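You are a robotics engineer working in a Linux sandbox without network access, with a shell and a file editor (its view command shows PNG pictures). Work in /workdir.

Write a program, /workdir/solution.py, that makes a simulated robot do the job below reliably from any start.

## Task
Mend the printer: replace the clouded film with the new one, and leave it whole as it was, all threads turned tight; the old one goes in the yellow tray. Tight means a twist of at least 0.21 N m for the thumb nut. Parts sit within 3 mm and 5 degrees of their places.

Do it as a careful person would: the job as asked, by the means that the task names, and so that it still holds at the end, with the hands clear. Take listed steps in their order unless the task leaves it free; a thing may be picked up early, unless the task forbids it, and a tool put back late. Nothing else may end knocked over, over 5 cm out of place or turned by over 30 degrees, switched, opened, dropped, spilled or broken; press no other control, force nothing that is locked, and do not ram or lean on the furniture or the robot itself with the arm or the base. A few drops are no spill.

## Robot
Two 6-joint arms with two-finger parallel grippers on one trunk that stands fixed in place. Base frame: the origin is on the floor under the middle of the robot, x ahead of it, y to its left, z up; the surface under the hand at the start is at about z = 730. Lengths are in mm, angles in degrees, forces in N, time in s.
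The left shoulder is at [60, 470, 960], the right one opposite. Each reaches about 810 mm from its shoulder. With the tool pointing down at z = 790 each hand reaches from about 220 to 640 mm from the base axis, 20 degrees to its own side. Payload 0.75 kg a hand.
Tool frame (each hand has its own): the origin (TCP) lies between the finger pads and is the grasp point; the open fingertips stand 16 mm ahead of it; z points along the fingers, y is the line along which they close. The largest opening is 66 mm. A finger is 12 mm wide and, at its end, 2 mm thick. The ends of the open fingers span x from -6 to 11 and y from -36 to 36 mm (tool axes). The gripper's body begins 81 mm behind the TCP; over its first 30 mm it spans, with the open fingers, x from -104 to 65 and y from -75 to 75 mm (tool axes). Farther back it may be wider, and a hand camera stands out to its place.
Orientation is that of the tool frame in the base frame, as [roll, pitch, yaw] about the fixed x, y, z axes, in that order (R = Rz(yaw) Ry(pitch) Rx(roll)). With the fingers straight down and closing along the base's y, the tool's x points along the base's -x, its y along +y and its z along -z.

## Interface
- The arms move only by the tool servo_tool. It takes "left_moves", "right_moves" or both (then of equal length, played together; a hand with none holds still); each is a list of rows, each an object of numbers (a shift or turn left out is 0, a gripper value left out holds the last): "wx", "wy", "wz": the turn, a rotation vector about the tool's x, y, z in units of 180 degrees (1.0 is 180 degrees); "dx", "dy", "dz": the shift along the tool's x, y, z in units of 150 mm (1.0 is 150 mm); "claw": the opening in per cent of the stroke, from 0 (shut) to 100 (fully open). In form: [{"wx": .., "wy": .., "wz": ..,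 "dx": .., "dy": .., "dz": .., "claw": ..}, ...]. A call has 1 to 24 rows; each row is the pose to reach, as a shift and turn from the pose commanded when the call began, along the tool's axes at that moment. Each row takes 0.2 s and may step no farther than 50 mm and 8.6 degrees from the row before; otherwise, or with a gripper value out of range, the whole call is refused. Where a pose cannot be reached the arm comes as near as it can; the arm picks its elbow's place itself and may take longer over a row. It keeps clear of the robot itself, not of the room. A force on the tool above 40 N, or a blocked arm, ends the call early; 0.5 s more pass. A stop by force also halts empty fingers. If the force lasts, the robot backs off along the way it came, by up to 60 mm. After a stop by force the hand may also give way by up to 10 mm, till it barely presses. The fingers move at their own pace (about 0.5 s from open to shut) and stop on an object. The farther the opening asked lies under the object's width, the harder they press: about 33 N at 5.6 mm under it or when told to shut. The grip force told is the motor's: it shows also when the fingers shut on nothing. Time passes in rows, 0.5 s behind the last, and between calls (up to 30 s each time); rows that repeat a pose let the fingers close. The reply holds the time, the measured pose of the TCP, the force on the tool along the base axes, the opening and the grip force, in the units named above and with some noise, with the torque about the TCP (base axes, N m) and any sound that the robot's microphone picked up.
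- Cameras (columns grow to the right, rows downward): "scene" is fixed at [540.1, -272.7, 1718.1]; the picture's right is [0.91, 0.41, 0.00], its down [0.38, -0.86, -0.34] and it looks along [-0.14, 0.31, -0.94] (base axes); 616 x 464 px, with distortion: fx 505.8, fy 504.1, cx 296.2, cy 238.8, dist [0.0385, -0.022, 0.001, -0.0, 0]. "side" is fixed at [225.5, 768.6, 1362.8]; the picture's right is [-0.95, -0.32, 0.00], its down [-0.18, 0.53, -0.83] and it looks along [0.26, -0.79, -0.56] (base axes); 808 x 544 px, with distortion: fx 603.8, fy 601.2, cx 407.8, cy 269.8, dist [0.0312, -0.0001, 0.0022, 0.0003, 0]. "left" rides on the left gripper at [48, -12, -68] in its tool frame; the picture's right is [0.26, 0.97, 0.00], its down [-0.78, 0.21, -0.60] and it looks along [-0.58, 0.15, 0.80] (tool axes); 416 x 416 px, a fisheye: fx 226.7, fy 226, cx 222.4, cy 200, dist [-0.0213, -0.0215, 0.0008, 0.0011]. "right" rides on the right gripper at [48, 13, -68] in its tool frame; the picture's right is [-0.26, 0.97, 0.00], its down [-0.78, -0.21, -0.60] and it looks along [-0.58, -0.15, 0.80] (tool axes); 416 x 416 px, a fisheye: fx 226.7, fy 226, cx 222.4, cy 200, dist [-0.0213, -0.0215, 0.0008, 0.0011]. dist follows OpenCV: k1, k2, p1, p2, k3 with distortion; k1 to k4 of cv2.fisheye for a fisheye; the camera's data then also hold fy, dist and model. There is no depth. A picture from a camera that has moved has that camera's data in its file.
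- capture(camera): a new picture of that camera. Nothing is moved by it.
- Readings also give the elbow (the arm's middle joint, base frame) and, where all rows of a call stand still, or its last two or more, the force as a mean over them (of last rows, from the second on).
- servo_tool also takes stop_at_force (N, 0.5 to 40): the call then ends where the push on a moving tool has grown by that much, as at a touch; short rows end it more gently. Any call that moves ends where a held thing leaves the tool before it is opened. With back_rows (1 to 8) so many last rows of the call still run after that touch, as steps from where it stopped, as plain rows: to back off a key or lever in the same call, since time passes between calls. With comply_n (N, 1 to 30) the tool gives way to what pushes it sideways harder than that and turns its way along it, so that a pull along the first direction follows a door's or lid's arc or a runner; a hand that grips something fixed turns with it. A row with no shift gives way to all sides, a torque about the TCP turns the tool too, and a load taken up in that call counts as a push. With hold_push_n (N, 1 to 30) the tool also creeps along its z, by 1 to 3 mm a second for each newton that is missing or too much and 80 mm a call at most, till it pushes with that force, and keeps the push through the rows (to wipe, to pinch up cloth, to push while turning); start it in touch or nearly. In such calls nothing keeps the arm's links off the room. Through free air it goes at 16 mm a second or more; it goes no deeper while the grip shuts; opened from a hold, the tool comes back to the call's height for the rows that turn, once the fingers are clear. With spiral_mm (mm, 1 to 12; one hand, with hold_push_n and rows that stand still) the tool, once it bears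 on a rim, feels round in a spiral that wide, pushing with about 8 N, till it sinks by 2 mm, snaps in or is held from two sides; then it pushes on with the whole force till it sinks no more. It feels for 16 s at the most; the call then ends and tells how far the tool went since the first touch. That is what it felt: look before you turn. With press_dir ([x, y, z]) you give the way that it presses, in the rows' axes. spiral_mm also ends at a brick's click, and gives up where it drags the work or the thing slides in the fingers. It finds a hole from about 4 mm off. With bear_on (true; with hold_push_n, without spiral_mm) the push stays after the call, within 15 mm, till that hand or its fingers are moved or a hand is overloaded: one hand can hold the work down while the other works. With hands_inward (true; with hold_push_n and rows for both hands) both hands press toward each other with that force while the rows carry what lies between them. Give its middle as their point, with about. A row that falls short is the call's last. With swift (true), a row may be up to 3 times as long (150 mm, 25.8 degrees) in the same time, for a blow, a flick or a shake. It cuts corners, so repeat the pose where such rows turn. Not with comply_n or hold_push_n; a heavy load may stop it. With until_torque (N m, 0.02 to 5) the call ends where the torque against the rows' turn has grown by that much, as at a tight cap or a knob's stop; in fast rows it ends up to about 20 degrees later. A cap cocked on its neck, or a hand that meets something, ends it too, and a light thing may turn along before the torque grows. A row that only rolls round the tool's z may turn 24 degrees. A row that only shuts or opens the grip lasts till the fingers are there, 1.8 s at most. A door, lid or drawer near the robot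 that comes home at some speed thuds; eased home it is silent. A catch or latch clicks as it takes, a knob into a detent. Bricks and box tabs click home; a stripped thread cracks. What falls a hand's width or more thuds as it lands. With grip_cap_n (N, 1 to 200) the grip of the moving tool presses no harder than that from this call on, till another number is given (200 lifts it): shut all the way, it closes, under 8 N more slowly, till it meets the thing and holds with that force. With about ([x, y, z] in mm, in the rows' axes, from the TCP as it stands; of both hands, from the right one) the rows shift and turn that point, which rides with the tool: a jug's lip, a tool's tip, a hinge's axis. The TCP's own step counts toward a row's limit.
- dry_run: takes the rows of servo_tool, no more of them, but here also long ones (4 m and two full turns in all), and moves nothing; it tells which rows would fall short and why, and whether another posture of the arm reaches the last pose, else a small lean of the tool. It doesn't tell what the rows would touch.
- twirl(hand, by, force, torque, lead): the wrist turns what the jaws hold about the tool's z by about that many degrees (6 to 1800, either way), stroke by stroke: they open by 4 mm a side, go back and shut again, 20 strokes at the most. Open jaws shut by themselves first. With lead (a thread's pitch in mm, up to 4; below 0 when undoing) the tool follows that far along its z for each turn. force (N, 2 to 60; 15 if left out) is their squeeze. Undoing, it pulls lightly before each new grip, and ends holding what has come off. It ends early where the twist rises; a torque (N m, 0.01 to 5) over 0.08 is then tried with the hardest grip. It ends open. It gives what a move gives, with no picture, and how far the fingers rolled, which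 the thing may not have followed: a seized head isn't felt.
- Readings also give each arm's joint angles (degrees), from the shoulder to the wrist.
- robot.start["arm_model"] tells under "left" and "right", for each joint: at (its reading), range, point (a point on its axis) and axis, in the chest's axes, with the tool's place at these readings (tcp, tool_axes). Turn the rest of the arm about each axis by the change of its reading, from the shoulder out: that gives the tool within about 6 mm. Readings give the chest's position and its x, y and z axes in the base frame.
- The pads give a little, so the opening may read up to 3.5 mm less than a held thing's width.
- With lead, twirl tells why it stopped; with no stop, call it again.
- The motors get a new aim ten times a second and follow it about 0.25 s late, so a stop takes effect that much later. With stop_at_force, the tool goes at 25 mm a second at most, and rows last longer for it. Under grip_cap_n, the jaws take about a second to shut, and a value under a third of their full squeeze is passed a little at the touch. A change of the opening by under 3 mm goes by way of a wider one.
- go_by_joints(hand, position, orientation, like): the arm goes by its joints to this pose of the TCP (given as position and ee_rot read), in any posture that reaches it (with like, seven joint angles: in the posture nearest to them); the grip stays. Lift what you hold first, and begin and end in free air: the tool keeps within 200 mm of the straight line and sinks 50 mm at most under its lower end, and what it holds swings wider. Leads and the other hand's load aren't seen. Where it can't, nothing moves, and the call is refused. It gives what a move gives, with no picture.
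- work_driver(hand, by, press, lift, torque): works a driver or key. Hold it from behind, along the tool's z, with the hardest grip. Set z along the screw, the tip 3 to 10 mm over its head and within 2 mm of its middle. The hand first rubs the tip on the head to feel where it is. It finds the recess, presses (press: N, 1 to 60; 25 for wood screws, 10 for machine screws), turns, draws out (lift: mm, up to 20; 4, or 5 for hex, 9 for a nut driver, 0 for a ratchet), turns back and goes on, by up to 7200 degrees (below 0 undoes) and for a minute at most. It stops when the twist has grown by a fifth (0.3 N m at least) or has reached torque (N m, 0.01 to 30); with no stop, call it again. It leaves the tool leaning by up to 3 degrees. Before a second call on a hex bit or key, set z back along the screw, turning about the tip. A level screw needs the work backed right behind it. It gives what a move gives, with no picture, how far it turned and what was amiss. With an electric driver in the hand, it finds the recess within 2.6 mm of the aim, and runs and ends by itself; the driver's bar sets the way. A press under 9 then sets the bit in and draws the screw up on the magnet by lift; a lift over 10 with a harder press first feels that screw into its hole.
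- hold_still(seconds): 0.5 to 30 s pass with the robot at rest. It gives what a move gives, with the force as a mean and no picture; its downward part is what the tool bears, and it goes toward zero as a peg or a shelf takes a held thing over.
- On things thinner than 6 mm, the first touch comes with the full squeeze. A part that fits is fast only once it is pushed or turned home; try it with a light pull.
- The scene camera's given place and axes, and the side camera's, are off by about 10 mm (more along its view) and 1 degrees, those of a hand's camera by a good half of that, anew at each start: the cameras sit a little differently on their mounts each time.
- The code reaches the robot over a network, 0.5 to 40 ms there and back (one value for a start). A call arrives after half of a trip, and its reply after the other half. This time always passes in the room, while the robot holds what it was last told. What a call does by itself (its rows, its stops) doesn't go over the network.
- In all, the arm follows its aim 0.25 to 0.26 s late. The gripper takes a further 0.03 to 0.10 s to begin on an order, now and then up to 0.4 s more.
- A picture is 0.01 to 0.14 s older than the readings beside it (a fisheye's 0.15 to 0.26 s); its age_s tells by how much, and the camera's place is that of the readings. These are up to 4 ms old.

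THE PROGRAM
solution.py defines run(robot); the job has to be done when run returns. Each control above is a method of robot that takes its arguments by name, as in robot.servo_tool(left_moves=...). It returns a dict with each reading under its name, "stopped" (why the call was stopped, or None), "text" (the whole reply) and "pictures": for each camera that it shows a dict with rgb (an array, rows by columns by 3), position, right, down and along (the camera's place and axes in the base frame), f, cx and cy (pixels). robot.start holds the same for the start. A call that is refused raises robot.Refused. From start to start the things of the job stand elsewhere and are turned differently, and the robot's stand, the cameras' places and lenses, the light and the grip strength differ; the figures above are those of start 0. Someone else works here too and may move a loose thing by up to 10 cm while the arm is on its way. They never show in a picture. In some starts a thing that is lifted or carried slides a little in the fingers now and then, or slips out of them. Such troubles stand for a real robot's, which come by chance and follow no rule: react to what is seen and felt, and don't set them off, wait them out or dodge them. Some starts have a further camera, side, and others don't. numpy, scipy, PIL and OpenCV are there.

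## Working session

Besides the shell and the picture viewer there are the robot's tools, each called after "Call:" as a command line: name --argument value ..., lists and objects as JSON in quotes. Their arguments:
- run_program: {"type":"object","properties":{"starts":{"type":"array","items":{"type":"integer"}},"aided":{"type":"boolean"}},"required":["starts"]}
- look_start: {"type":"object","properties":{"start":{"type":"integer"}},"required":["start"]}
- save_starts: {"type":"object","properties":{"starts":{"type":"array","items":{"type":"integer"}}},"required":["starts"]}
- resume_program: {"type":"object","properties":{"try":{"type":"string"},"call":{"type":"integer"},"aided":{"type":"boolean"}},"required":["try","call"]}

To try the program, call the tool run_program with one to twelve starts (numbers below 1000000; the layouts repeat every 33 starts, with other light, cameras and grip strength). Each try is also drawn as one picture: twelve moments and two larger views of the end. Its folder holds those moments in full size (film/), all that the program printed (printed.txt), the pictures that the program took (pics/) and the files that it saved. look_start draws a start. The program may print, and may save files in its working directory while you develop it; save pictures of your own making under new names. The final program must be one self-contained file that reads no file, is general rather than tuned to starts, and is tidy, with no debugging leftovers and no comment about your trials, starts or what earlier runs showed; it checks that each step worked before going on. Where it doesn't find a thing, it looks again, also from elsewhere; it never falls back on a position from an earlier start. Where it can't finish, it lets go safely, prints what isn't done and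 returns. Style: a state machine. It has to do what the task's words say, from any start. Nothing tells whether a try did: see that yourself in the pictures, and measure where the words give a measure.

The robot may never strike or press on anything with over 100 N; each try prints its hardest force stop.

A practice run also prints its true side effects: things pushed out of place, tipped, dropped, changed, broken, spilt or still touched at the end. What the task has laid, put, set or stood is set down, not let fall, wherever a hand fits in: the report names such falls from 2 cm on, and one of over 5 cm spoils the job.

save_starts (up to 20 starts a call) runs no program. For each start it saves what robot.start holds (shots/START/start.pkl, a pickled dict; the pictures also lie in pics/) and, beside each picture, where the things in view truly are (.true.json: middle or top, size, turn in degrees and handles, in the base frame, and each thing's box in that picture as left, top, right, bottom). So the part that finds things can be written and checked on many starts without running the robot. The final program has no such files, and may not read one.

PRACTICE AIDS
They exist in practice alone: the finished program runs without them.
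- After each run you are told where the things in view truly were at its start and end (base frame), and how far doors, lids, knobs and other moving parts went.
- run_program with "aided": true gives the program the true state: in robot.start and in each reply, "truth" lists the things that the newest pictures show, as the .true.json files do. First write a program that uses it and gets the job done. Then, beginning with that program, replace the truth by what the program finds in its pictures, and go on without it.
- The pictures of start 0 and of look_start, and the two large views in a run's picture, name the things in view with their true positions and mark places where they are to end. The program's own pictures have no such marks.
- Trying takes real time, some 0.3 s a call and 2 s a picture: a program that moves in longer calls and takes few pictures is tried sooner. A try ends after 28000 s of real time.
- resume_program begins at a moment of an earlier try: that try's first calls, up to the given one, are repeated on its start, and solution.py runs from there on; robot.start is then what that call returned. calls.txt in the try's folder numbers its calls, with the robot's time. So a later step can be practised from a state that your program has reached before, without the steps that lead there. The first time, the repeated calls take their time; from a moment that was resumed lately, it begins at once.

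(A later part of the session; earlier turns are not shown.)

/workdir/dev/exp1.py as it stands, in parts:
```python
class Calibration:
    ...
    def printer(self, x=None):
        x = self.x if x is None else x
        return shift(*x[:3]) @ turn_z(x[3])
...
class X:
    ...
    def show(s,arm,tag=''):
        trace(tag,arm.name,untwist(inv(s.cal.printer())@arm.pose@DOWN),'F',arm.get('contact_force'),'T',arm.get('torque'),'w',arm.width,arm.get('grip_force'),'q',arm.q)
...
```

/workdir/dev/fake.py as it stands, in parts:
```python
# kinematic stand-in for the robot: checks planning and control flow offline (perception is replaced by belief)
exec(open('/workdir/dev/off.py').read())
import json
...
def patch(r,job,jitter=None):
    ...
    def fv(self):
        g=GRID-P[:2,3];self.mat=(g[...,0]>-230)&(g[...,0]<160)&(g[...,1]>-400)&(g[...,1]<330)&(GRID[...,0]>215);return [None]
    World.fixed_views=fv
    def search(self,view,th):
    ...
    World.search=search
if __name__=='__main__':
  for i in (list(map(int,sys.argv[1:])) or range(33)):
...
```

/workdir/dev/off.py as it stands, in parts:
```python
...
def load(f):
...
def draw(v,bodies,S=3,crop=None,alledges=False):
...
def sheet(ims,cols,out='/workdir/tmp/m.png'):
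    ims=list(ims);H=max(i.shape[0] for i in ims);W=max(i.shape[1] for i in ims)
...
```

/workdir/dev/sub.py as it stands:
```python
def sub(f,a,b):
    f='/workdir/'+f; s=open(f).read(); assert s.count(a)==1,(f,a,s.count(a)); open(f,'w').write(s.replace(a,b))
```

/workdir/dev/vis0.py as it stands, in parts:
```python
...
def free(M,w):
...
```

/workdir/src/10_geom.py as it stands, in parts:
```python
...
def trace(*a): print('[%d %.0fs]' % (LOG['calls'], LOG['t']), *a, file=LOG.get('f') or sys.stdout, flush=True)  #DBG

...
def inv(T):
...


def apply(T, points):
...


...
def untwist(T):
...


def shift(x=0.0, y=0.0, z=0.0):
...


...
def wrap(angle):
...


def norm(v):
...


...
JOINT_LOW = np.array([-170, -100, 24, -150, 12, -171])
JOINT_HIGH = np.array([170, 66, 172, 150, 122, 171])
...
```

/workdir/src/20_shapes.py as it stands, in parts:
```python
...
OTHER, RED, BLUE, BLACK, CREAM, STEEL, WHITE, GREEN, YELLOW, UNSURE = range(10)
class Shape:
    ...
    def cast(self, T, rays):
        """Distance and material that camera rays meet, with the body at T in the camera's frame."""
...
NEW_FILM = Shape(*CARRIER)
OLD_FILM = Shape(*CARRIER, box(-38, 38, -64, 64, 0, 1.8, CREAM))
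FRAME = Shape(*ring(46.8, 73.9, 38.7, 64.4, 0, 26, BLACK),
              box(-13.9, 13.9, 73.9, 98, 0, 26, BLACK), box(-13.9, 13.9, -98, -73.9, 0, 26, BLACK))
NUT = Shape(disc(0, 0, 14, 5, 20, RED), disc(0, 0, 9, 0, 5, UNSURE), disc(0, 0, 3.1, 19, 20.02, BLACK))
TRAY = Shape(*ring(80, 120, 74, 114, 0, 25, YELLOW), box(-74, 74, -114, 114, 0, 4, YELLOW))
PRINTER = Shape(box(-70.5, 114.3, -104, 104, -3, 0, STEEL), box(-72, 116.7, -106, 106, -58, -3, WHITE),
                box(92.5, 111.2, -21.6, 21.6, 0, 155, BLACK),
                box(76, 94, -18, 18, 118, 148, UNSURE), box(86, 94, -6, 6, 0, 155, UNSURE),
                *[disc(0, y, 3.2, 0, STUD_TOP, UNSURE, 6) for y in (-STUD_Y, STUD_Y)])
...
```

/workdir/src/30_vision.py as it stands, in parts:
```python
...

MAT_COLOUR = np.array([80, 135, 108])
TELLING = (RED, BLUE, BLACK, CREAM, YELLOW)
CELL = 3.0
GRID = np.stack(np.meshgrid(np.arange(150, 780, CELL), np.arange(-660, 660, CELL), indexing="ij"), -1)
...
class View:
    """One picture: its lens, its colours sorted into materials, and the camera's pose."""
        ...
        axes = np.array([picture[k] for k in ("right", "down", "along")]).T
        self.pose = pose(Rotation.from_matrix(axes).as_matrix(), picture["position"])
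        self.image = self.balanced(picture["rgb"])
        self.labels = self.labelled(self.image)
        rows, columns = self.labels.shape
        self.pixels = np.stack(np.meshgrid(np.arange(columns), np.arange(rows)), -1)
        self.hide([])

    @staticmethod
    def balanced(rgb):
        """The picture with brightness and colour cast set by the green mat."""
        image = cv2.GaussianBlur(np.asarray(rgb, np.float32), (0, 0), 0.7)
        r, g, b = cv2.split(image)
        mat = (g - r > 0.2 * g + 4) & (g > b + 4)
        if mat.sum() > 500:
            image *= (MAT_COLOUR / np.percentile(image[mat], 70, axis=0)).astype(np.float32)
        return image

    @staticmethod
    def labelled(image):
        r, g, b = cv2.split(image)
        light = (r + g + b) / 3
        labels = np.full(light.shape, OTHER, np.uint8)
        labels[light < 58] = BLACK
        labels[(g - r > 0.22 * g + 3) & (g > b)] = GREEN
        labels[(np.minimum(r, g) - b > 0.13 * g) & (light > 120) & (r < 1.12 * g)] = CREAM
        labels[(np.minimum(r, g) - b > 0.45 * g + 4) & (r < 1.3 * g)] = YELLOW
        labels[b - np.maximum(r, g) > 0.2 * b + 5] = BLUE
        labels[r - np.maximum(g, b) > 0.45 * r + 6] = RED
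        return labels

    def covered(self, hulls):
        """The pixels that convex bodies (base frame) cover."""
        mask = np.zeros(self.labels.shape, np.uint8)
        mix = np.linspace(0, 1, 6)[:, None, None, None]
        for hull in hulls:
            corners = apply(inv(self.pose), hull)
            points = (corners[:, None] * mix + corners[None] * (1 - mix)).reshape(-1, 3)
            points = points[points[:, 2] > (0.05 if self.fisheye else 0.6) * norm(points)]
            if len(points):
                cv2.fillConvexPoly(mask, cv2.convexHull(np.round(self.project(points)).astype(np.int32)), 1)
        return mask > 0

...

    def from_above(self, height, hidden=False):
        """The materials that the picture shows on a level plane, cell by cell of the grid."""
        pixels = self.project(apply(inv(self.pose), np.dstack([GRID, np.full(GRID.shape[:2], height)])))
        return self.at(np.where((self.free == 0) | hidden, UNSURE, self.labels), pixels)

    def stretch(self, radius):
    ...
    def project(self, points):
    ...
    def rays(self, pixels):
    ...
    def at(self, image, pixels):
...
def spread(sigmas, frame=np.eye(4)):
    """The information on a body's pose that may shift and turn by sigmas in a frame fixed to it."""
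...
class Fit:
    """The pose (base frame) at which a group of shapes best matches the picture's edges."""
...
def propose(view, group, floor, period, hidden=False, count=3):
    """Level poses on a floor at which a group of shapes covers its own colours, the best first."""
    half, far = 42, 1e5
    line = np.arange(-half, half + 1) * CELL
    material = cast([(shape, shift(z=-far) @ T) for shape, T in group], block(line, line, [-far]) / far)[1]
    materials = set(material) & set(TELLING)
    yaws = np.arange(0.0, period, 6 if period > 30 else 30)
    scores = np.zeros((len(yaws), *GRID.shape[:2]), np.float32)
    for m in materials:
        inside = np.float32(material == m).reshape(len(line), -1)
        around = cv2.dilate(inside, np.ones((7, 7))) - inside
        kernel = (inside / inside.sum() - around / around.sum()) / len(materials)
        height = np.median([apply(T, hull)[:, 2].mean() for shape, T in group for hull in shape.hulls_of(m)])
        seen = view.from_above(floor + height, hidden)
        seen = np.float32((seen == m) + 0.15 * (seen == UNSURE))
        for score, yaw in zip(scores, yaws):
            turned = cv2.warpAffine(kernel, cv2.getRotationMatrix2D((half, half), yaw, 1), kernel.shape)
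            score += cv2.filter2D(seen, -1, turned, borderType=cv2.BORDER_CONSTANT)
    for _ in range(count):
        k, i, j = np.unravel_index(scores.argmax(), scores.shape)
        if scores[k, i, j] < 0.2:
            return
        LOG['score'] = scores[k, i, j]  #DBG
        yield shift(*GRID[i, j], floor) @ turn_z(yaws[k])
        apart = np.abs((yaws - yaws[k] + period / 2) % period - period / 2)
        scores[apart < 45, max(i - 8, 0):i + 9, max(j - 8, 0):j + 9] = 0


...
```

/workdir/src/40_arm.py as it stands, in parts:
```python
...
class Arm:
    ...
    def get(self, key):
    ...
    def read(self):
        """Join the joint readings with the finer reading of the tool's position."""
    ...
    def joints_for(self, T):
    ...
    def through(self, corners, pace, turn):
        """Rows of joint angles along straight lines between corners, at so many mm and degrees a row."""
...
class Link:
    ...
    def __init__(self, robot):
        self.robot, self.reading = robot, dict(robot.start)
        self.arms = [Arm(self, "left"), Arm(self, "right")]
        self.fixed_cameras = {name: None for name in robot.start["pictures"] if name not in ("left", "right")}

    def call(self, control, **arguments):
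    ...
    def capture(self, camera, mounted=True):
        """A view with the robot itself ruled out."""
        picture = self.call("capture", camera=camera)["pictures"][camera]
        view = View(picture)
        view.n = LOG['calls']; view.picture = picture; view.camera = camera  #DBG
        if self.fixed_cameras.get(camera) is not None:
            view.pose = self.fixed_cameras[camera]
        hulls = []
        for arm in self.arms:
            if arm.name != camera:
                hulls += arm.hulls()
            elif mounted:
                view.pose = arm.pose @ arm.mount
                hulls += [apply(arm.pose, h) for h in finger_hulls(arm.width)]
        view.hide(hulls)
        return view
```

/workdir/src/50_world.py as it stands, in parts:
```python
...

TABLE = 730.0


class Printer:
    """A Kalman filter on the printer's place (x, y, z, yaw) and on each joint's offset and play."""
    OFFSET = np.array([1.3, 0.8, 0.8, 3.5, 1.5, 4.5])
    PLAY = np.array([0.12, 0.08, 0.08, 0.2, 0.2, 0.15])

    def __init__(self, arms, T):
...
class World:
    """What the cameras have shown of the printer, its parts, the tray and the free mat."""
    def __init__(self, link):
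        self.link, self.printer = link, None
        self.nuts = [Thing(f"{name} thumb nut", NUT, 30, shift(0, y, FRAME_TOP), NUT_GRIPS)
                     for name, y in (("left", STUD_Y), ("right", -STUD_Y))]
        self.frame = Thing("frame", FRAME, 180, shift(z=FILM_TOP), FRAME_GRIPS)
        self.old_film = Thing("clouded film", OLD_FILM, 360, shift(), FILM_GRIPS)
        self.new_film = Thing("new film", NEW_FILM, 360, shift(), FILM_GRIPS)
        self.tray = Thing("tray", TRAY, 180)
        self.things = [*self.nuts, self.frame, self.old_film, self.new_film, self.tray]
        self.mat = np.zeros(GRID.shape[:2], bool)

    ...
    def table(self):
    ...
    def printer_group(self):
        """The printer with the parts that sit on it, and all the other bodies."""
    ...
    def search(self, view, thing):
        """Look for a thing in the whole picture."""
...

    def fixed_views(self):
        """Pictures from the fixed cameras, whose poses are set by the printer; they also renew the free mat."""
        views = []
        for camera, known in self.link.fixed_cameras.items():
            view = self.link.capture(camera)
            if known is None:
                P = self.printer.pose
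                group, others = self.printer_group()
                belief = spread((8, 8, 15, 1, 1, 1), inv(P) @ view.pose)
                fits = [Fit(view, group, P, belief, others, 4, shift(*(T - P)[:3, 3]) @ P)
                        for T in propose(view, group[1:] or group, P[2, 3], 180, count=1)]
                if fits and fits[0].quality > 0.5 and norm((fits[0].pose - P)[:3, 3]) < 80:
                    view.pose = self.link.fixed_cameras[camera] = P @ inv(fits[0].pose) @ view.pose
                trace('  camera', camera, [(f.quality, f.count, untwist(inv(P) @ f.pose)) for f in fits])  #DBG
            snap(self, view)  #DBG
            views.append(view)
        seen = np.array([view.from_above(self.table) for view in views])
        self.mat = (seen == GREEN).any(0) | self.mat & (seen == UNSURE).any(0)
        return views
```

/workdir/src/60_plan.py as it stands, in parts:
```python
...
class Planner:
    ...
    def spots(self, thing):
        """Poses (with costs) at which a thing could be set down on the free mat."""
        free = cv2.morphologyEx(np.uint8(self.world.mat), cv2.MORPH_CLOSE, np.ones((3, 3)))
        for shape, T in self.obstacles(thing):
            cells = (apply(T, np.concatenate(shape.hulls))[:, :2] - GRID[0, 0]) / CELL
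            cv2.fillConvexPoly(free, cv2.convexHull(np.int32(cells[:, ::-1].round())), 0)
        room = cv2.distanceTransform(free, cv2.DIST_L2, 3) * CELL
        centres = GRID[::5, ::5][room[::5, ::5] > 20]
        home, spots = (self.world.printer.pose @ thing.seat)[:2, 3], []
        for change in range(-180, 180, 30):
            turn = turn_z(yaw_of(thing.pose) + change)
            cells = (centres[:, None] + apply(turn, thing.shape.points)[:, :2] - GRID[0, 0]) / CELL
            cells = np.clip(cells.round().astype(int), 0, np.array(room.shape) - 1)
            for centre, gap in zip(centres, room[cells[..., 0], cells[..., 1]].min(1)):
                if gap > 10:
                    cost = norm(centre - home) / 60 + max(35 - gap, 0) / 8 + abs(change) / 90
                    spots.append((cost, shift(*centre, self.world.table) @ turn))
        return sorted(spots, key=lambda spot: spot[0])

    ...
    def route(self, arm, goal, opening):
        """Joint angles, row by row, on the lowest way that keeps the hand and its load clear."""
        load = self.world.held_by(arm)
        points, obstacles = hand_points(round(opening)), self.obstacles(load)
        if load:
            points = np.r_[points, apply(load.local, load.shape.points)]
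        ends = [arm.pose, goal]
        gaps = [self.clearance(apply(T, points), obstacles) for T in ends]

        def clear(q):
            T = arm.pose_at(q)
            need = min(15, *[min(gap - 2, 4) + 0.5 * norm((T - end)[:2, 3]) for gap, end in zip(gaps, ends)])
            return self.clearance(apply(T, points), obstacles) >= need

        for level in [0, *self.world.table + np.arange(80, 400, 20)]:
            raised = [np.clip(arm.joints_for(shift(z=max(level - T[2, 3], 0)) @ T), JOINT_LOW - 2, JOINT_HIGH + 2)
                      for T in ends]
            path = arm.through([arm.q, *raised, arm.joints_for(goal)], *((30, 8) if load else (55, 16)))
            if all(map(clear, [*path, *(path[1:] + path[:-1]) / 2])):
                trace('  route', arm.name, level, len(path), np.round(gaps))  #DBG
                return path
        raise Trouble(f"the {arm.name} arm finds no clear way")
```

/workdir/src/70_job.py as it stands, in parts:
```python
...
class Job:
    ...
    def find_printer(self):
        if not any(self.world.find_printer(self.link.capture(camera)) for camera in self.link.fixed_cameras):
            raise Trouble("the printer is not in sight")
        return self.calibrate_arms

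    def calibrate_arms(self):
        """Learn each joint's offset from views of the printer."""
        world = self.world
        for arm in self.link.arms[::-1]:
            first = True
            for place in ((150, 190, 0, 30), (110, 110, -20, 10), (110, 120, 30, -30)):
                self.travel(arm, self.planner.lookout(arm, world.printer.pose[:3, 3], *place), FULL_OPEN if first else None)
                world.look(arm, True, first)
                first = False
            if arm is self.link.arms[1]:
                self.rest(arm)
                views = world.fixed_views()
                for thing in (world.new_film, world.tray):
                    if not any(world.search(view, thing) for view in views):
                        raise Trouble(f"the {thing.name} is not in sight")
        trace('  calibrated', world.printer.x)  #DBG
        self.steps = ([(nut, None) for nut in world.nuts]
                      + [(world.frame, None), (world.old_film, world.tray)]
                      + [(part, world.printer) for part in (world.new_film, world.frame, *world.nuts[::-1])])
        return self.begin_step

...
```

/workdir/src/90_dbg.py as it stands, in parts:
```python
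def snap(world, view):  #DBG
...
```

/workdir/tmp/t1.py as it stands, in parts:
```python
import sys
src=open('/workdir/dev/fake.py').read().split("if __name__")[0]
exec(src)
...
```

```bash
cd /workdir && export OMP_NUM_THREADS=1 OPENBLAS_NUM_THREADS=1; cut -c1-230 runs/011_start0/log.txt; cat > dev/show.py <<'E'
# show.py run n1 n2 ... : overlays believed poses on snapshots
exec(open('/workdir/dev/off.py').read())
SH={'frame':FRAME,'clouded film':OLD_FILM,'new film':NEW_FILM,'tray':TRAY,'left thumb nut':NUT,'right thumb nut':NUT}
def bodies_of(v): return [(SH[n],T) for n,T in v.d['things'].items() if T is not None]+[(PRINTER,v.d['printer'])]
if __name__=='__main__':
    a=[x for x in sys.argv[2:] if not x.startswith('-')];o=[x for x in sys.argv[2:] if x.startswith('-')]
    S=next((float(x[2:]) for x in o if x[1]=='s'),1.5);cols=next((int(x[2:]) for x in o if x[1]=='c'),3)
    ims=[]
    for n in a:
        v=load(f'/workdir/runs/{sys.argv[1]}/snap{int(n):04d}.pkl')
        im=draw(v,[] if '-n' in o else [(s,inv(v.pose)@T) for s,T in bodies_of(v)],S,alledges='-a' in o)
        cv2.putText(im,f"{n} {v.d['state']}",(4,14),0,0.5,(255,255,255));ims.append(im)
    sheet(ims,min(cols,len(ims)))
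E
ls runs/011_start0; 
```

```text
[0 0s] STATE calibrate_cameras cpu 0
[5 4s]   mount left 0.96875 [ 43.93  -9.08 -59.37]
[10 9s]   mount right 0.96875 [ 45.03   6.47 -58.59]
[10 9s] STATE find_printer cpu 1
[11 9s]   find printer scene [(0.96, 177, array([417.42, -15.49, 763.7 ]), 0), (0.73, 150, array([417.68, -15.85, 764.93]), 180)]
[11 9s] STATE calibrate_arms cpu 2
[11 9s]   route right 0 10 [30. 30.]
[13 14s]   look right q 1.00 230 [15.6   1.41  5.63  2.8   0.37 -1.87]
[13 14s]   route right 0 4 [30. 30.]
[15 16s]   look right q 0.97 365 [ 0.43  0.25 -0.37  0.39 -0.21  0.14]
[15 16s]   route right 0 8 [30. 30.]
[17 18s]   look right q 0.95 351 [-0.65  1.22  0.38  0.59 -0.03 -0.12]
[17 18s]   route right 0 11 [30. 30.]
[19 21s]   camera scene [(0.9572192513368984, 179, array([-11.69,  11.32, -25.36,   0.27,   0.5 ,  -0.02]))]
[20 21s]   camera side []
[20 21s]   search scene new film [ 452.   -206.14  728.24] 92 err [-5.6 -2.1 -1.8] 0 tilt 0
[20 21s]   search scene tray [401.1  225.8  728.21] 90 
[20 21s]   route left 0 10 [30. 30.]
[22 26s]   look left q 0.97 251 [ 7.96 11.76 -6.43  3.64 -1.85 -2.64]
[22 26s]   route left 0 4 [30. 30.]
[24 28s]   look left q 0.94 360 [ 1.16  0.96 -0.13  0.43  0.01 -0.  ]
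[24 28s]   route left 0 8 [30. 30.]
[26 31s]   look left q 0.90 321 [-1.2  -1.72  1.93 -0.24  0.21 -0.16]
[26 31s]   calibrated [433.27 -30.94 788.3   -0.7   -0.29  -0.14  -0.1    2.98  -1.49   1.79  -0.03   0.01   0.01  -0.04  -0.01   0.02  -0.26   0.11   0.2   -1.87   1.62  -1.48  -0.04  -0.    -0.01  -0.11   0.01  -0.01]
[26 31s] STATE begin_step left thumb nut cpu 5
[26 31s] STATE unscrew left thumb nut cpu 5
[26 31s]   strokes left (0, np.float64(-215.23730410354744), np.float64(120.76269589645254))
[26 31s]   route left 0 8 [30. 12.]
[28 34s]   look left q 0.87 235 [-0.25  0.66  0.57  0.23 -0.24  0.28]
[28 34s]   measure left thumb nut q 1.00 75 [ 0.52 -0.04  1.02  0.07  0.    0.04] err [ 1.3 -5.8 -0.6] -1 tilt 0
[31 37s]   look left q 0.90 206 [ 1.07 -0.39  0.57 -0.07 -0.21  1.13]
[31 37s]   measure left thumb nut q 1.00 77 [ 0.25 -0.2  -0.2   0.05 -0.03 -0.52] err [ 0.9 -6.2 -1. ] -1 tilt 0
[31 37s] TROUBLE the left thumb nut does not show on its stud
calls.txt
film
film.png
job0000.pkl
job0010.pkl
job0011.pkl
job0026.pkl
log.txt
moves.pkl
pics
printed.txt
snap0013.pkl
snap0015.pkl
snap0017.pkl
snap0019.pkl
snap0020.pkl
snap0022.pkl
snap0024.pkl
snap0026.pkl
snap0028.pkl
snap0031.pkl
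solution.py
```

```bash
cd /workdir && export OMP_NUM_THREADS=1 OPENBLAS_NUM_THREADS=1 && python3 dev/show.py 011_start0 15 26 28 31 19 20 -s1.2
```

```text
(no output)
```

View /workdir/tmp/m.png

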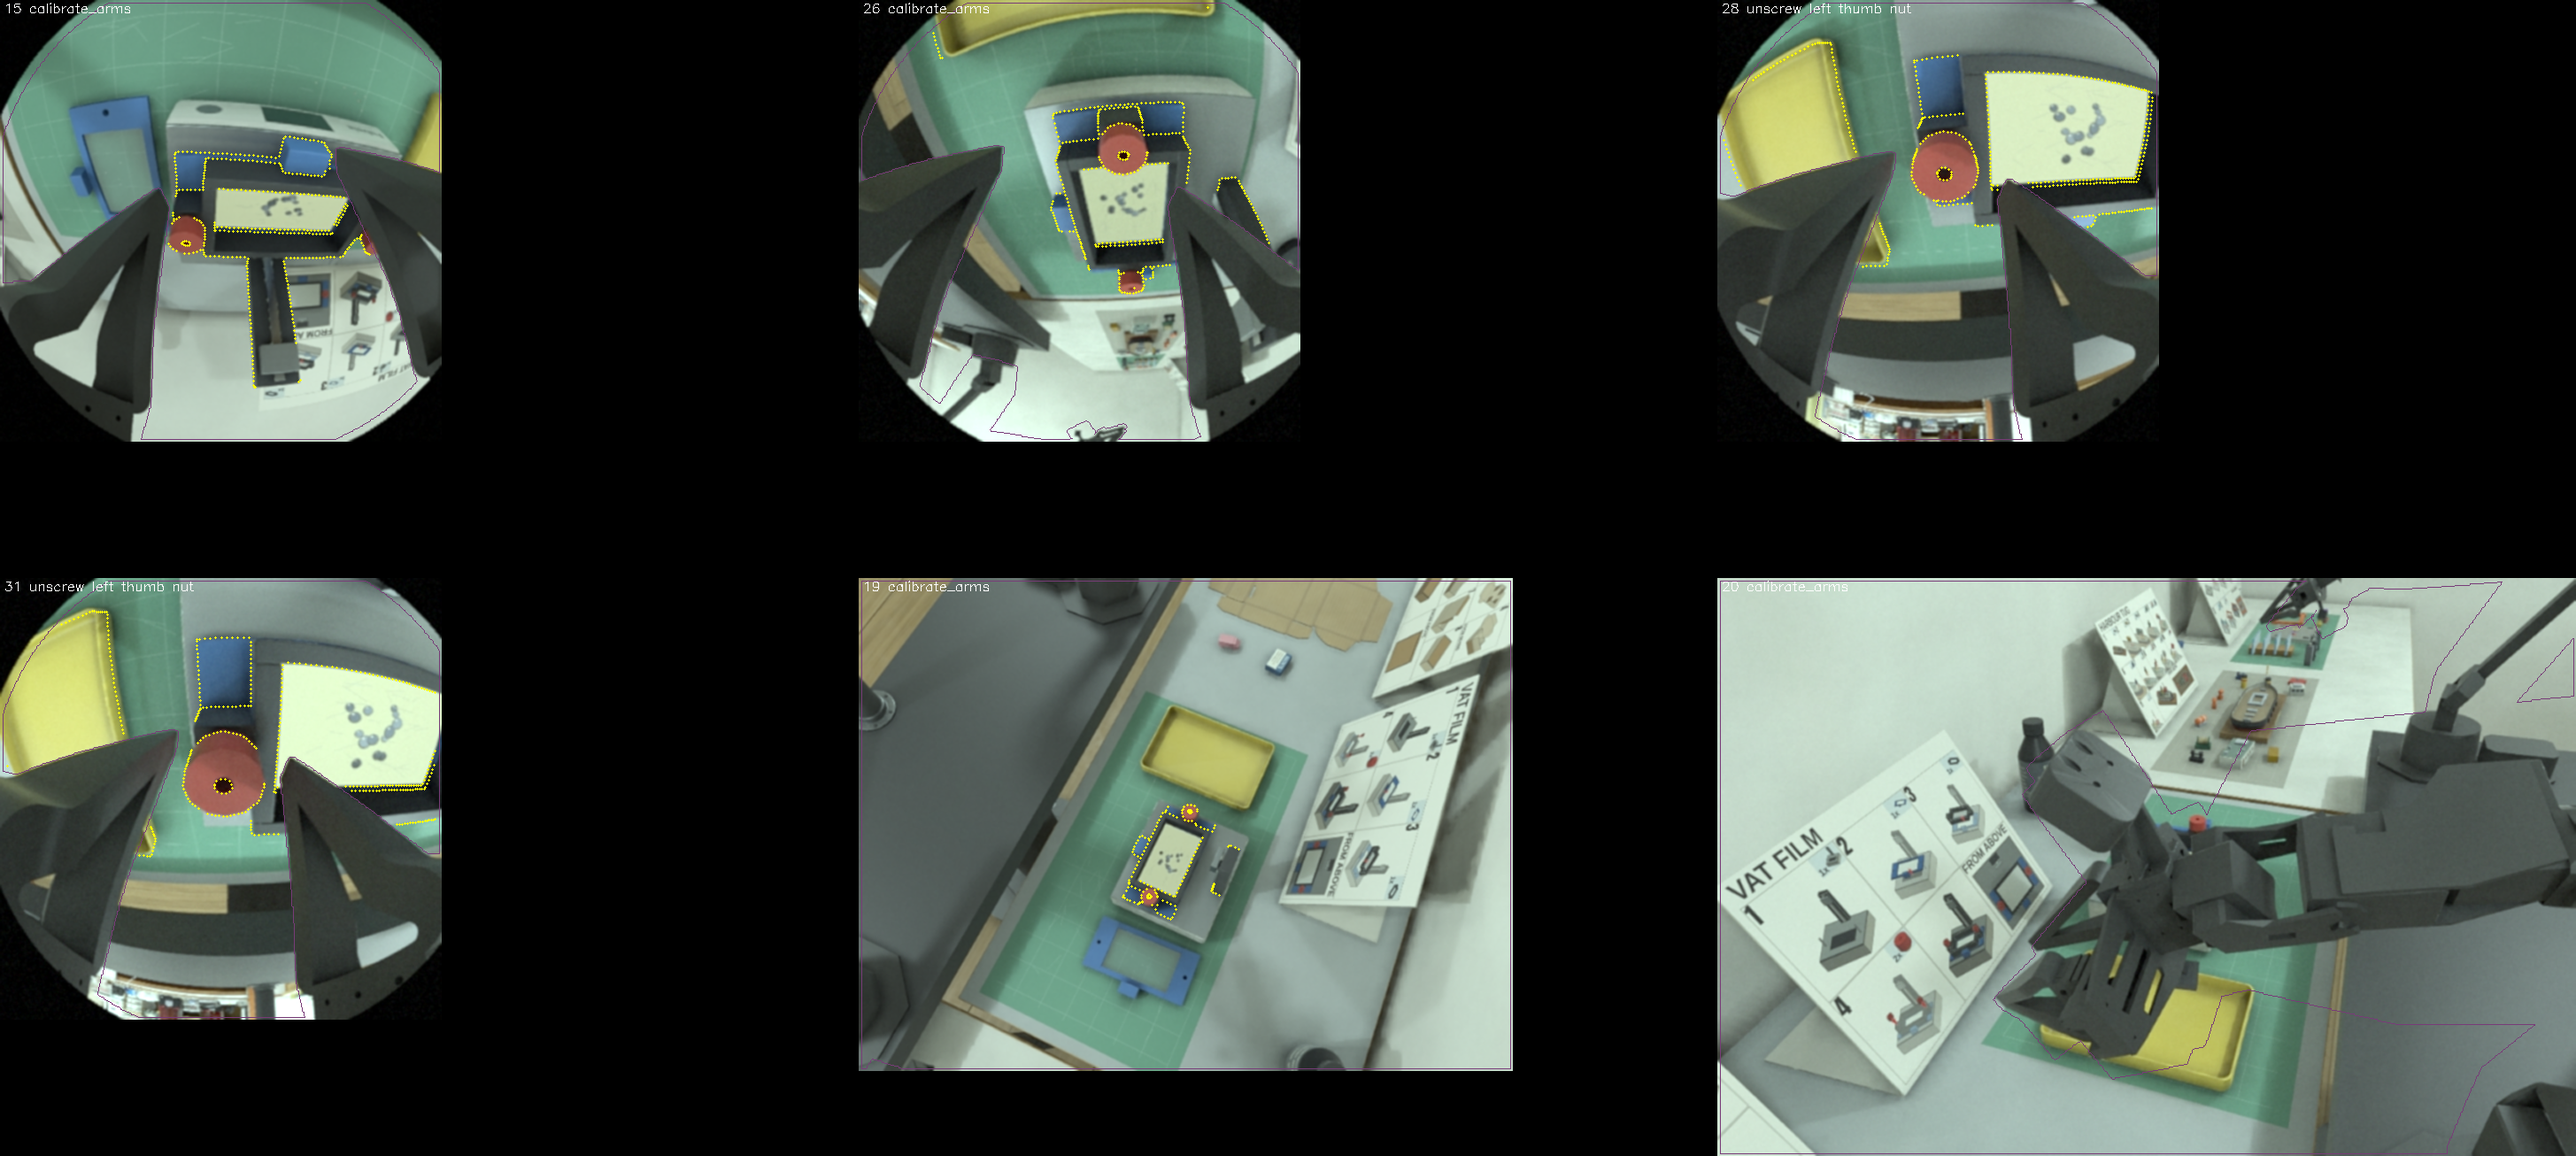

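```bash
cd /workdir && export OMP_NUM_THREADS=1 OPENBLAS_NUM_THREADS=1 && cat > dev/col.py <<'E'
# col.py snapshots...: colour statistics by expected material
exec(open('/workdir/dev/show.py').read().split("if __name__")[0])
acc={}
for f in sys.argv[1:]:
    v=load(f)
    if not v.fisheye: continue
    px=v.pixels[::3,::3];m=cast([(s,inv(v.pose)@T) for s,T in bodies_of(v)],v.rays(px.reshape(-1,2)))[1].reshape(px.shape[:2])
    for k in (RED,BLUE,BLACK,CREAM,YELLOW,STEEL,WHITE):
        mask=(cv2.erode(np.uint8(m==k),np.ones((3,3)))>0)&(v.free[::3,::3]>3)
        if mask.sum()>15: acc.setdefault((f.split('/')[-2],v.d['cam'],k),[]).append((np.median(v.image[::3,::3][mask],0),(v.labels[::3,::3][mask]==k).mean()))
for key in sorted(acc,key=lambda k:(k[2],k)):
    a=acc[key];c=np.array([x[0] for x in a]);w=min(a,key=lambda x:x[1])
    print(key,len(a),c[c.sum(1).argmin()].round(),c[c.sum(1).argmax()].round(),'worst',w[0].round(),round(w[1],2))
E
python3 dev/col.py runs/011*/snap*
```

```text
('011_start0', 'left', 1) 5 [127.  55.  41.] [152.  72.  62.] worst [120.  62.  54.] 0.37
('011_start0', 'right', 1) 3 [114.  48.  39.] [134.  63.  52.] worst [134.  63.  52.] 0.98
('011_start5', 'left', 1) 5 [146.  56.  42.] [167.  81.  70.] worst [134.  69.  59.] 0.27
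('011_start5', 'right', 1) 3 [166.  70.  57.] [189.  91.  78.] worst [167.  71.  59.] 1.0
('011_start0', 'left', 2) 5 [36. 63. 89.] [ 47.  88. 131.] worst [40. 67. 98.] 0.85
('011_start0', 'right', 2) 3 [34. 62. 91.] [ 47.  87. 132.] worst [34. 62. 91.] 0.92
('011_start5', 'left', 2) 5 [ 42.  74. 110.] [ 56. 104. 160.] worst [ 45.  76. 110.] 0.94
('011_start5', 'right', 2) 3 [ 43.  77. 117.] [ 44.  79. 120.] worst [ 44.  79. 120.] 0.99
('011_start0', 'left', 3) 5 [27. 33. 30.] [54. 65. 63.] worst [54. 65. 63.] 0.44
('011_start0', 'right', 3) 3 [24. 30. 30.] [27. 32. 31.] worst [24. 30. 30.] 0.87
('011_start5', 'left', 3) 5 [31. 36. 34.] [56. 67. 65.] worst [56. 67. 65.] 0.45
('011_start5', 'right', 3) 3 [27. 33. 35.] [35. 42. 42.] worst [31. 38. 40.] 0.71
('011_start0', 'left', 4) 5 [175. 195. 149.] [221. 254. 196.] worst [221. 254. 196.] 0.0
('011_start0', 'right', 4) 3 [160. 183. 137.] [177. 195. 148.] worst [160. 183. 137.] 0.02
('011_start5', 'left', 4) 5 [207. 232. 176.] [237. 274. 211.] worst [225. 254. 196.] 0.0
('011_start5', 'right', 4) 3 [186. 209. 157.] [210. 237. 181.] worst [210. 237. 181.] 0.02
('011_start0', 'left', 5) 5 [71. 84. 83.] [105. 126. 119.] worst [ 88. 104.  99.] 0.0
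('011_start0', 'right', 5) 3 [72. 85. 84.] [83. 97. 91.] worst [83. 97. 91.] 0.0
('011_start5', 'left', 5) 5 [ 87. 103. 101.] [113. 136. 127.] worst [101. 119. 113.] 0.0
('011_start5', 'right', 5) 3 [81. 96. 92.] [105. 125. 117.] worst [ 90. 106. 100.] 0.0
('011_start0', 'left', 6) 3 [110. 131. 111.] [128. 159. 143.] worst [128. 159. 143.] 0.0
('011_start0', 'right', 6) 3 [104. 127. 113.] [131. 160. 143.] worst [131. 160. 143.] 0.0
('011_start5', 'left', 6) 3 [133. 156. 136.] [161. 195. 176.] worst [145. 177. 158.] 0.0
('011_start5', 'right', 6) 2 [129. 159. 142.] [142. 170. 152.] worst [129. 159. 142.] 0.0
('011_start0', 'left', 8) 5 [131. 135.  59.] [205. 215.  95.] worst [205. 215.  95.] 0.76
('011_start5', 'left', 8) 5 [154. 155.  63.] [223. 237. 109.] worst [223. 237. 109.] 0.55
```

```bash
cd /workdir && export OMP_NUM_THREADS=1 OPENBLAS_NUM_THREADS=1 && python3 - <<'E'
exec(open('dev/sub.py').read())
s=open('src/30_vision.py').read()
a=s.index('    @staticmethod\n    def balanced');b=s.index('    def covered')
s=s[:a]+'''    @staticmethod
    def balanced(rgb):
        """The picture with its colour cast set by what is grey, and its brightness by the green mat."""
        image = cv2.GaussianBlur(np.asarray(rgb, np.float32), (0, 0), 0.7) + 0.5
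        for most in (0.3, 0.12):
            _, saturation, value = cv2.split(cv2.cvtColor(image, cv2.COLOR_RGB2HSV))
            grey = image[(saturation < most) & (value > 30) & (value < 240)]
            if len(grey) > 500:
                image /= np.median(grey / grey[:, 1:2], axis=0)
        mat = image[View.labelled(image) == GREEN, 1]
        return image * np.float32(MAT_BRIGHTNESS / np.percentile(mat, 70)) if len(mat) > 500 else image

    @staticmethod
    def labelled(image):
        hue, saturation, value = cv2.split(cv2.cvtColor(image, cv2.COLOR_RGB2HSV))
        labels = np.where(value < 70, BLACK, OTHER).astype(np.uint8)
        for material, (middle, span, least_saturation, least_value) in COLOURS.items():
            labels[(np.abs(wrap(hue - middle)) < span) & (saturation > least_saturation) & (value > least_value)] = material
        return labels

'''+s[b:]
s=s.replace('''MAT_COLOUR = np.array([80, 135, 108])
''','''MAT_BRIGHTNESS = 135
# Hue and its tolerance, least saturation and least value.
COLOURS = {GREEN: (150, 28, 0.16, 30), CREAM: (55, 25, 0.11, 130), YELLOW: (52, 14, 0.42, 50),
           BLUE: (215, 22, 0.3, 35), RED: (3, 16, 0.36, 40)}
''')
open('src/30_vision.py','w').write(s)
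sub('dev/col.py',"np.median(v.image[::3,::3][mask],0)","np.median(cv2.cvtColor(v.image,cv2.COLOR_RGB2HSV)[::3,::3][mask],0)*(1,100,1)")
sub('dev/col.py',"c[c.sum(1).argmin()].round(),c[c.sum(1).argmax()].round()","c.min(0).round(),c.max(0).round()")
sub('dev/col.py',",STEEL,WHITE","")
E
python3 dev/col.py runs/011*/snap*
cat > tmp/t2.py <<'E'
exec(open('/workdir/dev/off.py').read())
pal=np.array([(128,128,128),(0,0,255),(255,0,0),(0,0,0),(200,255,255),(0,0,0),(0,0,0),(0,160,0),(0,220,220),(0,0,0)],np.uint8)
ims=[];st=[]
for i in range(33):
    s=pickle.load(open(f'shots/{i}/start.pkl','rb'))
    for c in ('scene','left','right'):
        v=View(s['pictures'][c]);h=cv2.cvtColor(v.image,cv2.COLOR_RGB2HSV)
        st.append([np.median(h[v.labels==k],0)*(1,100,1) if (v.labels==k).sum()>30 else [np.nan]*3 for k in (GREEN,BLUE,YELLOW)])
        if i in (3,8,17,22) : ims.append(cv2.resize(pal[v.labels],(300,260),interpolation=0))
st=np.array(st);print(np.nanmin(st,0),np.nanmax(st,0))
sheet(ims,6)
E
python3 tmp/t2.py
```

```text
('011_start0', 'left', 1) 5 [  3.  61. 144.] [  4.  68. 178.] worst [  3.  66. 174.] 1.0
('011_start0', 'right', 1) 3 [  3.  63. 130.] [  4.  67. 164.] worst [  4.  66. 148.] 1.0
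('011_start5', 'left', 1) 5 [  3.  59. 160.] [  4.  71. 209.] worst [  3.  67. 199.] 1.0
('011_start5', 'right', 1) 3 [  3.  61. 188.] [  3.  66. 216.] worst [  3.  66. 192.] 1.0
('011_start0', 'left', 2) 5 [219.  53. 100.] [219.  62. 145.] worst [219.  57. 114.] 0.99
('011_start0', 'right', 2) 3 [219.  60. 105.] [219.  63. 147.] worst [219.  63. 135.] 1.0
('011_start5', 'left', 2) 5 [219.  55. 125.] [220.  61. 178.] worst [219.  61. 169.] 1.0
('011_start5', 'right', 2) 3 [219.  59. 127.] [219.  62. 130.] worst [219.  60. 130.] 1.0
('011_start0', 'left', 3) 5 [221.   5.  34.] [234.  14.  68.] worst [233.   5.  68.] 0.54
('011_start0', 'right', 3) 3 [220.   8.  35.] [225.  14.  36.] worst [225.   8.  35.] 0.86
('011_start5', 'left', 3) 5 [228.   5.  40.] [238.  13.  72.] worst [232.   6.  71.] 0.42
('011_start5', 'right', 3) 3 [219.  10.  38.] [223.  16.  47.] worst [223.  10.  43.] 0.69
('011_start0', 'left', 4) 5 [ 49.  18. 201.] [ 52.  20. 265.] worst [ 52.  18. 201.] 0.92
('011_start0', 'right', 4) 3 [ 48.  18. 195.] [ 53.  19. 200.] worst [ 53.  18. 200.] 0.9
('011_start5', 'left', 4) 5 [ 52.  18. 244.] [ 53.  20. 282.] worst [ 53.  18. 282.] 0.93
('011_start5', 'right', 4) 3 [ 49.  19. 214.] [ 53.  19. 240.] worst [ 53.  19. 218.] 0.92
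('011_start0', 'left', 8) 5 [ 47.  58. 154.] [ 49.  62. 245.] worst [ 47.  58. 154.] 0.97
('011_start5', 'left', 8) 5 [ 47.  54. 190.] [ 49.  62. 265.] worst [ 49.  54. 265.] 1.0
[[146.32  29.37 102.02]
 [216.93  47.19  92.22]
 [ 40.86  55.84  96.4 ]] [[159.23  33.83 130.66]
 [219.73  59.92 162.28]
 [ 50.55  69.42 210.54]]
```

View /workdir/tmp/m.png

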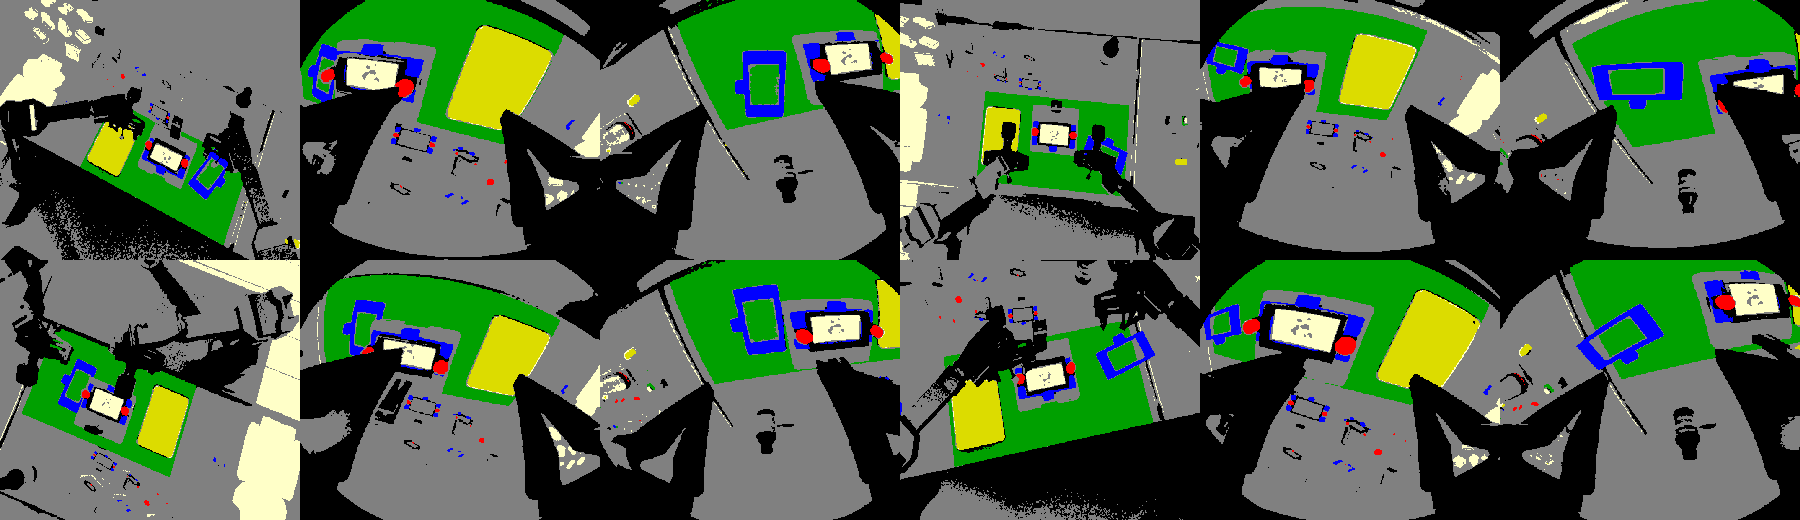

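```bash
cd /workdir && export OMP_NUM_THREADS=1 OPENBLAS_NUM_THREADS=1 && python3 - <<'E'
exec(open('dev/sub.py').read())
sub('src/30_vision.py','value < 70, BLACK','value < 80, BLACK')
sub('src/30_vision.py','''    def from_above(self, height, hidden=False):
        """The materials that the picture shows on a level plane, cell by cell of the grid."""
        pixels = self.project(apply(inv(self.pose), np.dstack([GRID, np.full(GRID.shape[:2], height)])))
        return self.at(np.where((self.free == 0) | hidden, UNSURE, self.labels), pixels)
''','''    def from_above(self, image, height):
        """What an image of this view shows on a level plane, cell by cell of the grid."""
        return self.at(image, self.project(apply(inv(self.pose), np.dstack([GRID, np.full(GRID.shape[:2], height)]))))
''')
sub('src/30_vision.py','''        seen = view.from_above(floor + height, hidden)
''','''        seen = view.from_above(np.where((view.free == 0) | hidden, UNSURE, view.labels), floor + height)
''')
sub('src/40_arm.py','''        self.fixed_cameras = {name: None for name in robot.start["pictures"] if name not in ("left", "right")}
''','''        self.scene_camera = None
''')
sub('src/40_arm.py','''        if self.fixed_cameras.get(camera) is not None:
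            view.pose = self.fixed_cameras[camera]
''','''        if camera == "scene" and self.scene_camera is not None:
            view.pose = self.scene_camera
''')
s=open('src/50_world.py').read()
a=s.index('    def fixed_views')
s=s[:a]+'''    def overview(self):
        """A picture from the scene camera, whose pose is set by the printer; it also renews the free table."""
        view = self.link.capture("scene")
        if self.link.scene_camera is None:
            P = self.printer.pose
            group, others = self.printer_group()
            belief = spread((8, 8, 15, 1, 1, 1), inv(P) @ view.pose)
            for T in propose(view, group[1:] or group, P[2, 3], 180, count=1):
                fit = Fit(view, group, P, belief, others, 4, shift(*(T - P)[:3, 3]) @ P)
                trace('  camera', fit.quality, fit.count, untwist(inv(P) @ fit.pose))  #DBG
                if fit.quality > 0.5 and norm((fit.pose - P)[:3, 3]) < 80:
                    view.pose = self.link.scene_camera = P @ inv(fit.pose) @ view.pose
        snap(self, view)  #DBG
        labels, light, seen = (view.from_above(a, self.table) for a in (view.labels, view.image[..., 1], view.free > 0))
        self.mat[seen] = labels[seen] == GREEN
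        around = (labels == OTHER) & (room_in(room_in(self.mat) < 15) < 170)
        bare = around & (np.abs(light / np.median(light[around & seen]) - 1) < 0.15) if (around & seen).any() else False
        self.bare[seen] = (self.mat | bare)[seen]
        return view
'''
s=s.replace("self.mat = np.zeros(GRID.shape[:2], bool)","self.mat, self.bare = np.zeros((2, *GRID.shape[:2]), bool)")
s=s.replace('''TABLE = 730.0

''','''TABLE = 730.0


def room_in(cells):
    """For each cell of the grid, the distance to the nearest one that is not among these."""
    return cv2.distanceTransform(np.uint8(cells), cv2.DIST_L2, 3) * CELL

''')
open('src/50_world.py','w').write(s+'\n')
sub('src/60_plan.py',"np.uint8(self.world.mat), cv2.MORPH_CLOSE","np.uint8(self.world.bare), cv2.MORPH_CLOSE")
sub('src/60_plan.py',"room = cv2.distanceTransform(free, cv2.DIST_L2, 3) * CELL","room, off_mat = room_in(free), room_in(~self.world.mat)")
sub('src/60_plan.py','''            cells = np.clip(cells.round().astype(int), 0, np.array(room.shape) - 1)
            for centre, gap in zip(centres, room[cells[..., 0], cells[..., 1]].min(1)):
                if gap > 10:
                    cost = norm(centre - home) / 60 + max(35 - gap, 0) / 8 + abs(change) / 90
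''','''            cells = tuple(np.clip(cells.round().astype(int), 0, np.array(room.shape) - 1).T)
            for centre, gap, overhang in zip(centres, room[cells].min(0), off_mat[cells].max(0)):
                if gap > 10:
                    cost = norm(centre - home) / 60 + max(35 - gap, 0) / 8 + abs(change) / 90 + min(overhang, 30) / 5
''')
sub('src/60_plan.py','''            raised = [np.clip(arm.joints_for(shift(z=max(level - T[2, 3], 0)) @ T), JOINT_LOW - 2, JOINT_HIGH + 2)
                      for T in ends]
            path = arm.through([arm.q, *raised, arm.joints_for(goal)], *((30, 8) if load else (55, 16)))
''','''            up, down = ([np.clip(arm.joints_for(shift(z=share * max(level - T[2, 3], 0)) @ T), JOINT_LOW - 2, JOINT_HIGH + 2)
                         for share in (0.2, 0.5, 1)] for T in ends)
            path = arm.through([arm.q, *up, *down[::-1], arm.joints_for(goal)], *((30, 8) if load else (55, 16)))
''')
sub('src/70_job.py','''if not any(self.world.find_printer(self.link.capture(camera)) for camera in self.link.fixed_cameras):''','''if not self.world.find_printer(self.link.capture("scene")):''')
sub('src/70_job.py','''views = world.fixed_views()''','''view = world.overview()''')
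sub('src/70_job.py','''if not any(world.search(view, thing) for view in views):''','''if not world.search(view, thing):''')
sub('dev/fake.py',";return [None]\n    World.fixed_views=fv",";self.bare=(GRID[...,0]>215)&(g[...,1]>-440)&(g[...,1]<420)\n    World.overview=fv")
E
(python3 dev/fake.py 1 6 > tmp/a.txt 2>&1 &  python3 dev/fake.py 7 0 > tmp/b.txt 2>&1; wait); cat tmp/a.txt tmp/b.txt; ./build.sh
```

```text
done
1 [ 433. -125.] sim 470 cpu 3 [('r', 0, 336), ('r', 0, 336)] [('r', -15, 0, -133, 80, -158), ('r', -15, 0, -133, -100, -142), ('r', 90, 0, -118, -220, -30), ('l', 90, -30), ('r', -90, 0), ('r', -90, 0)]
done
6 [ 383. -125.] sim 465 cpu 3 [('r', 0, 336), ('r', 0, 336)] [('r', -15, 0, -128, 110, -154), ('r', -15, 0, 67, -160, -78), ('r', -90, 0, 97, -295, 0), ('l', -90, 30), ('r', -90, -10), ('r', -90, 0)]
TROUBLE tighten right thumb nut beyond reach [ 50.99  63.77  20.32   0.41  96.4  -76.89]
7 [433.  75.] sim 383 cpu 3 [('l', 0, 336), ('r', 0, 336)] [('l', -15, 0, -133, 90, 173), ('r', -15, 0, -133, -105, -126), ('r', -90, -20, 122, -300, 0), ('l', 90, 0), ('r', -90, -20), ('r', -90, -20)]
done
0 [433. -25.] sim 472 cpu 3 [('l', 0, 336), ('r', 0, 336)] [('l', -15, 0, -133, 100, 165), ('r', -15, 0, -133, -95, -133), ('r', -90, 0, -88, -320, 60), ('l', 90, -10), ('r', -90, 0), ('r', -90, 0)]
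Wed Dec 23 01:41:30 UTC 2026
```

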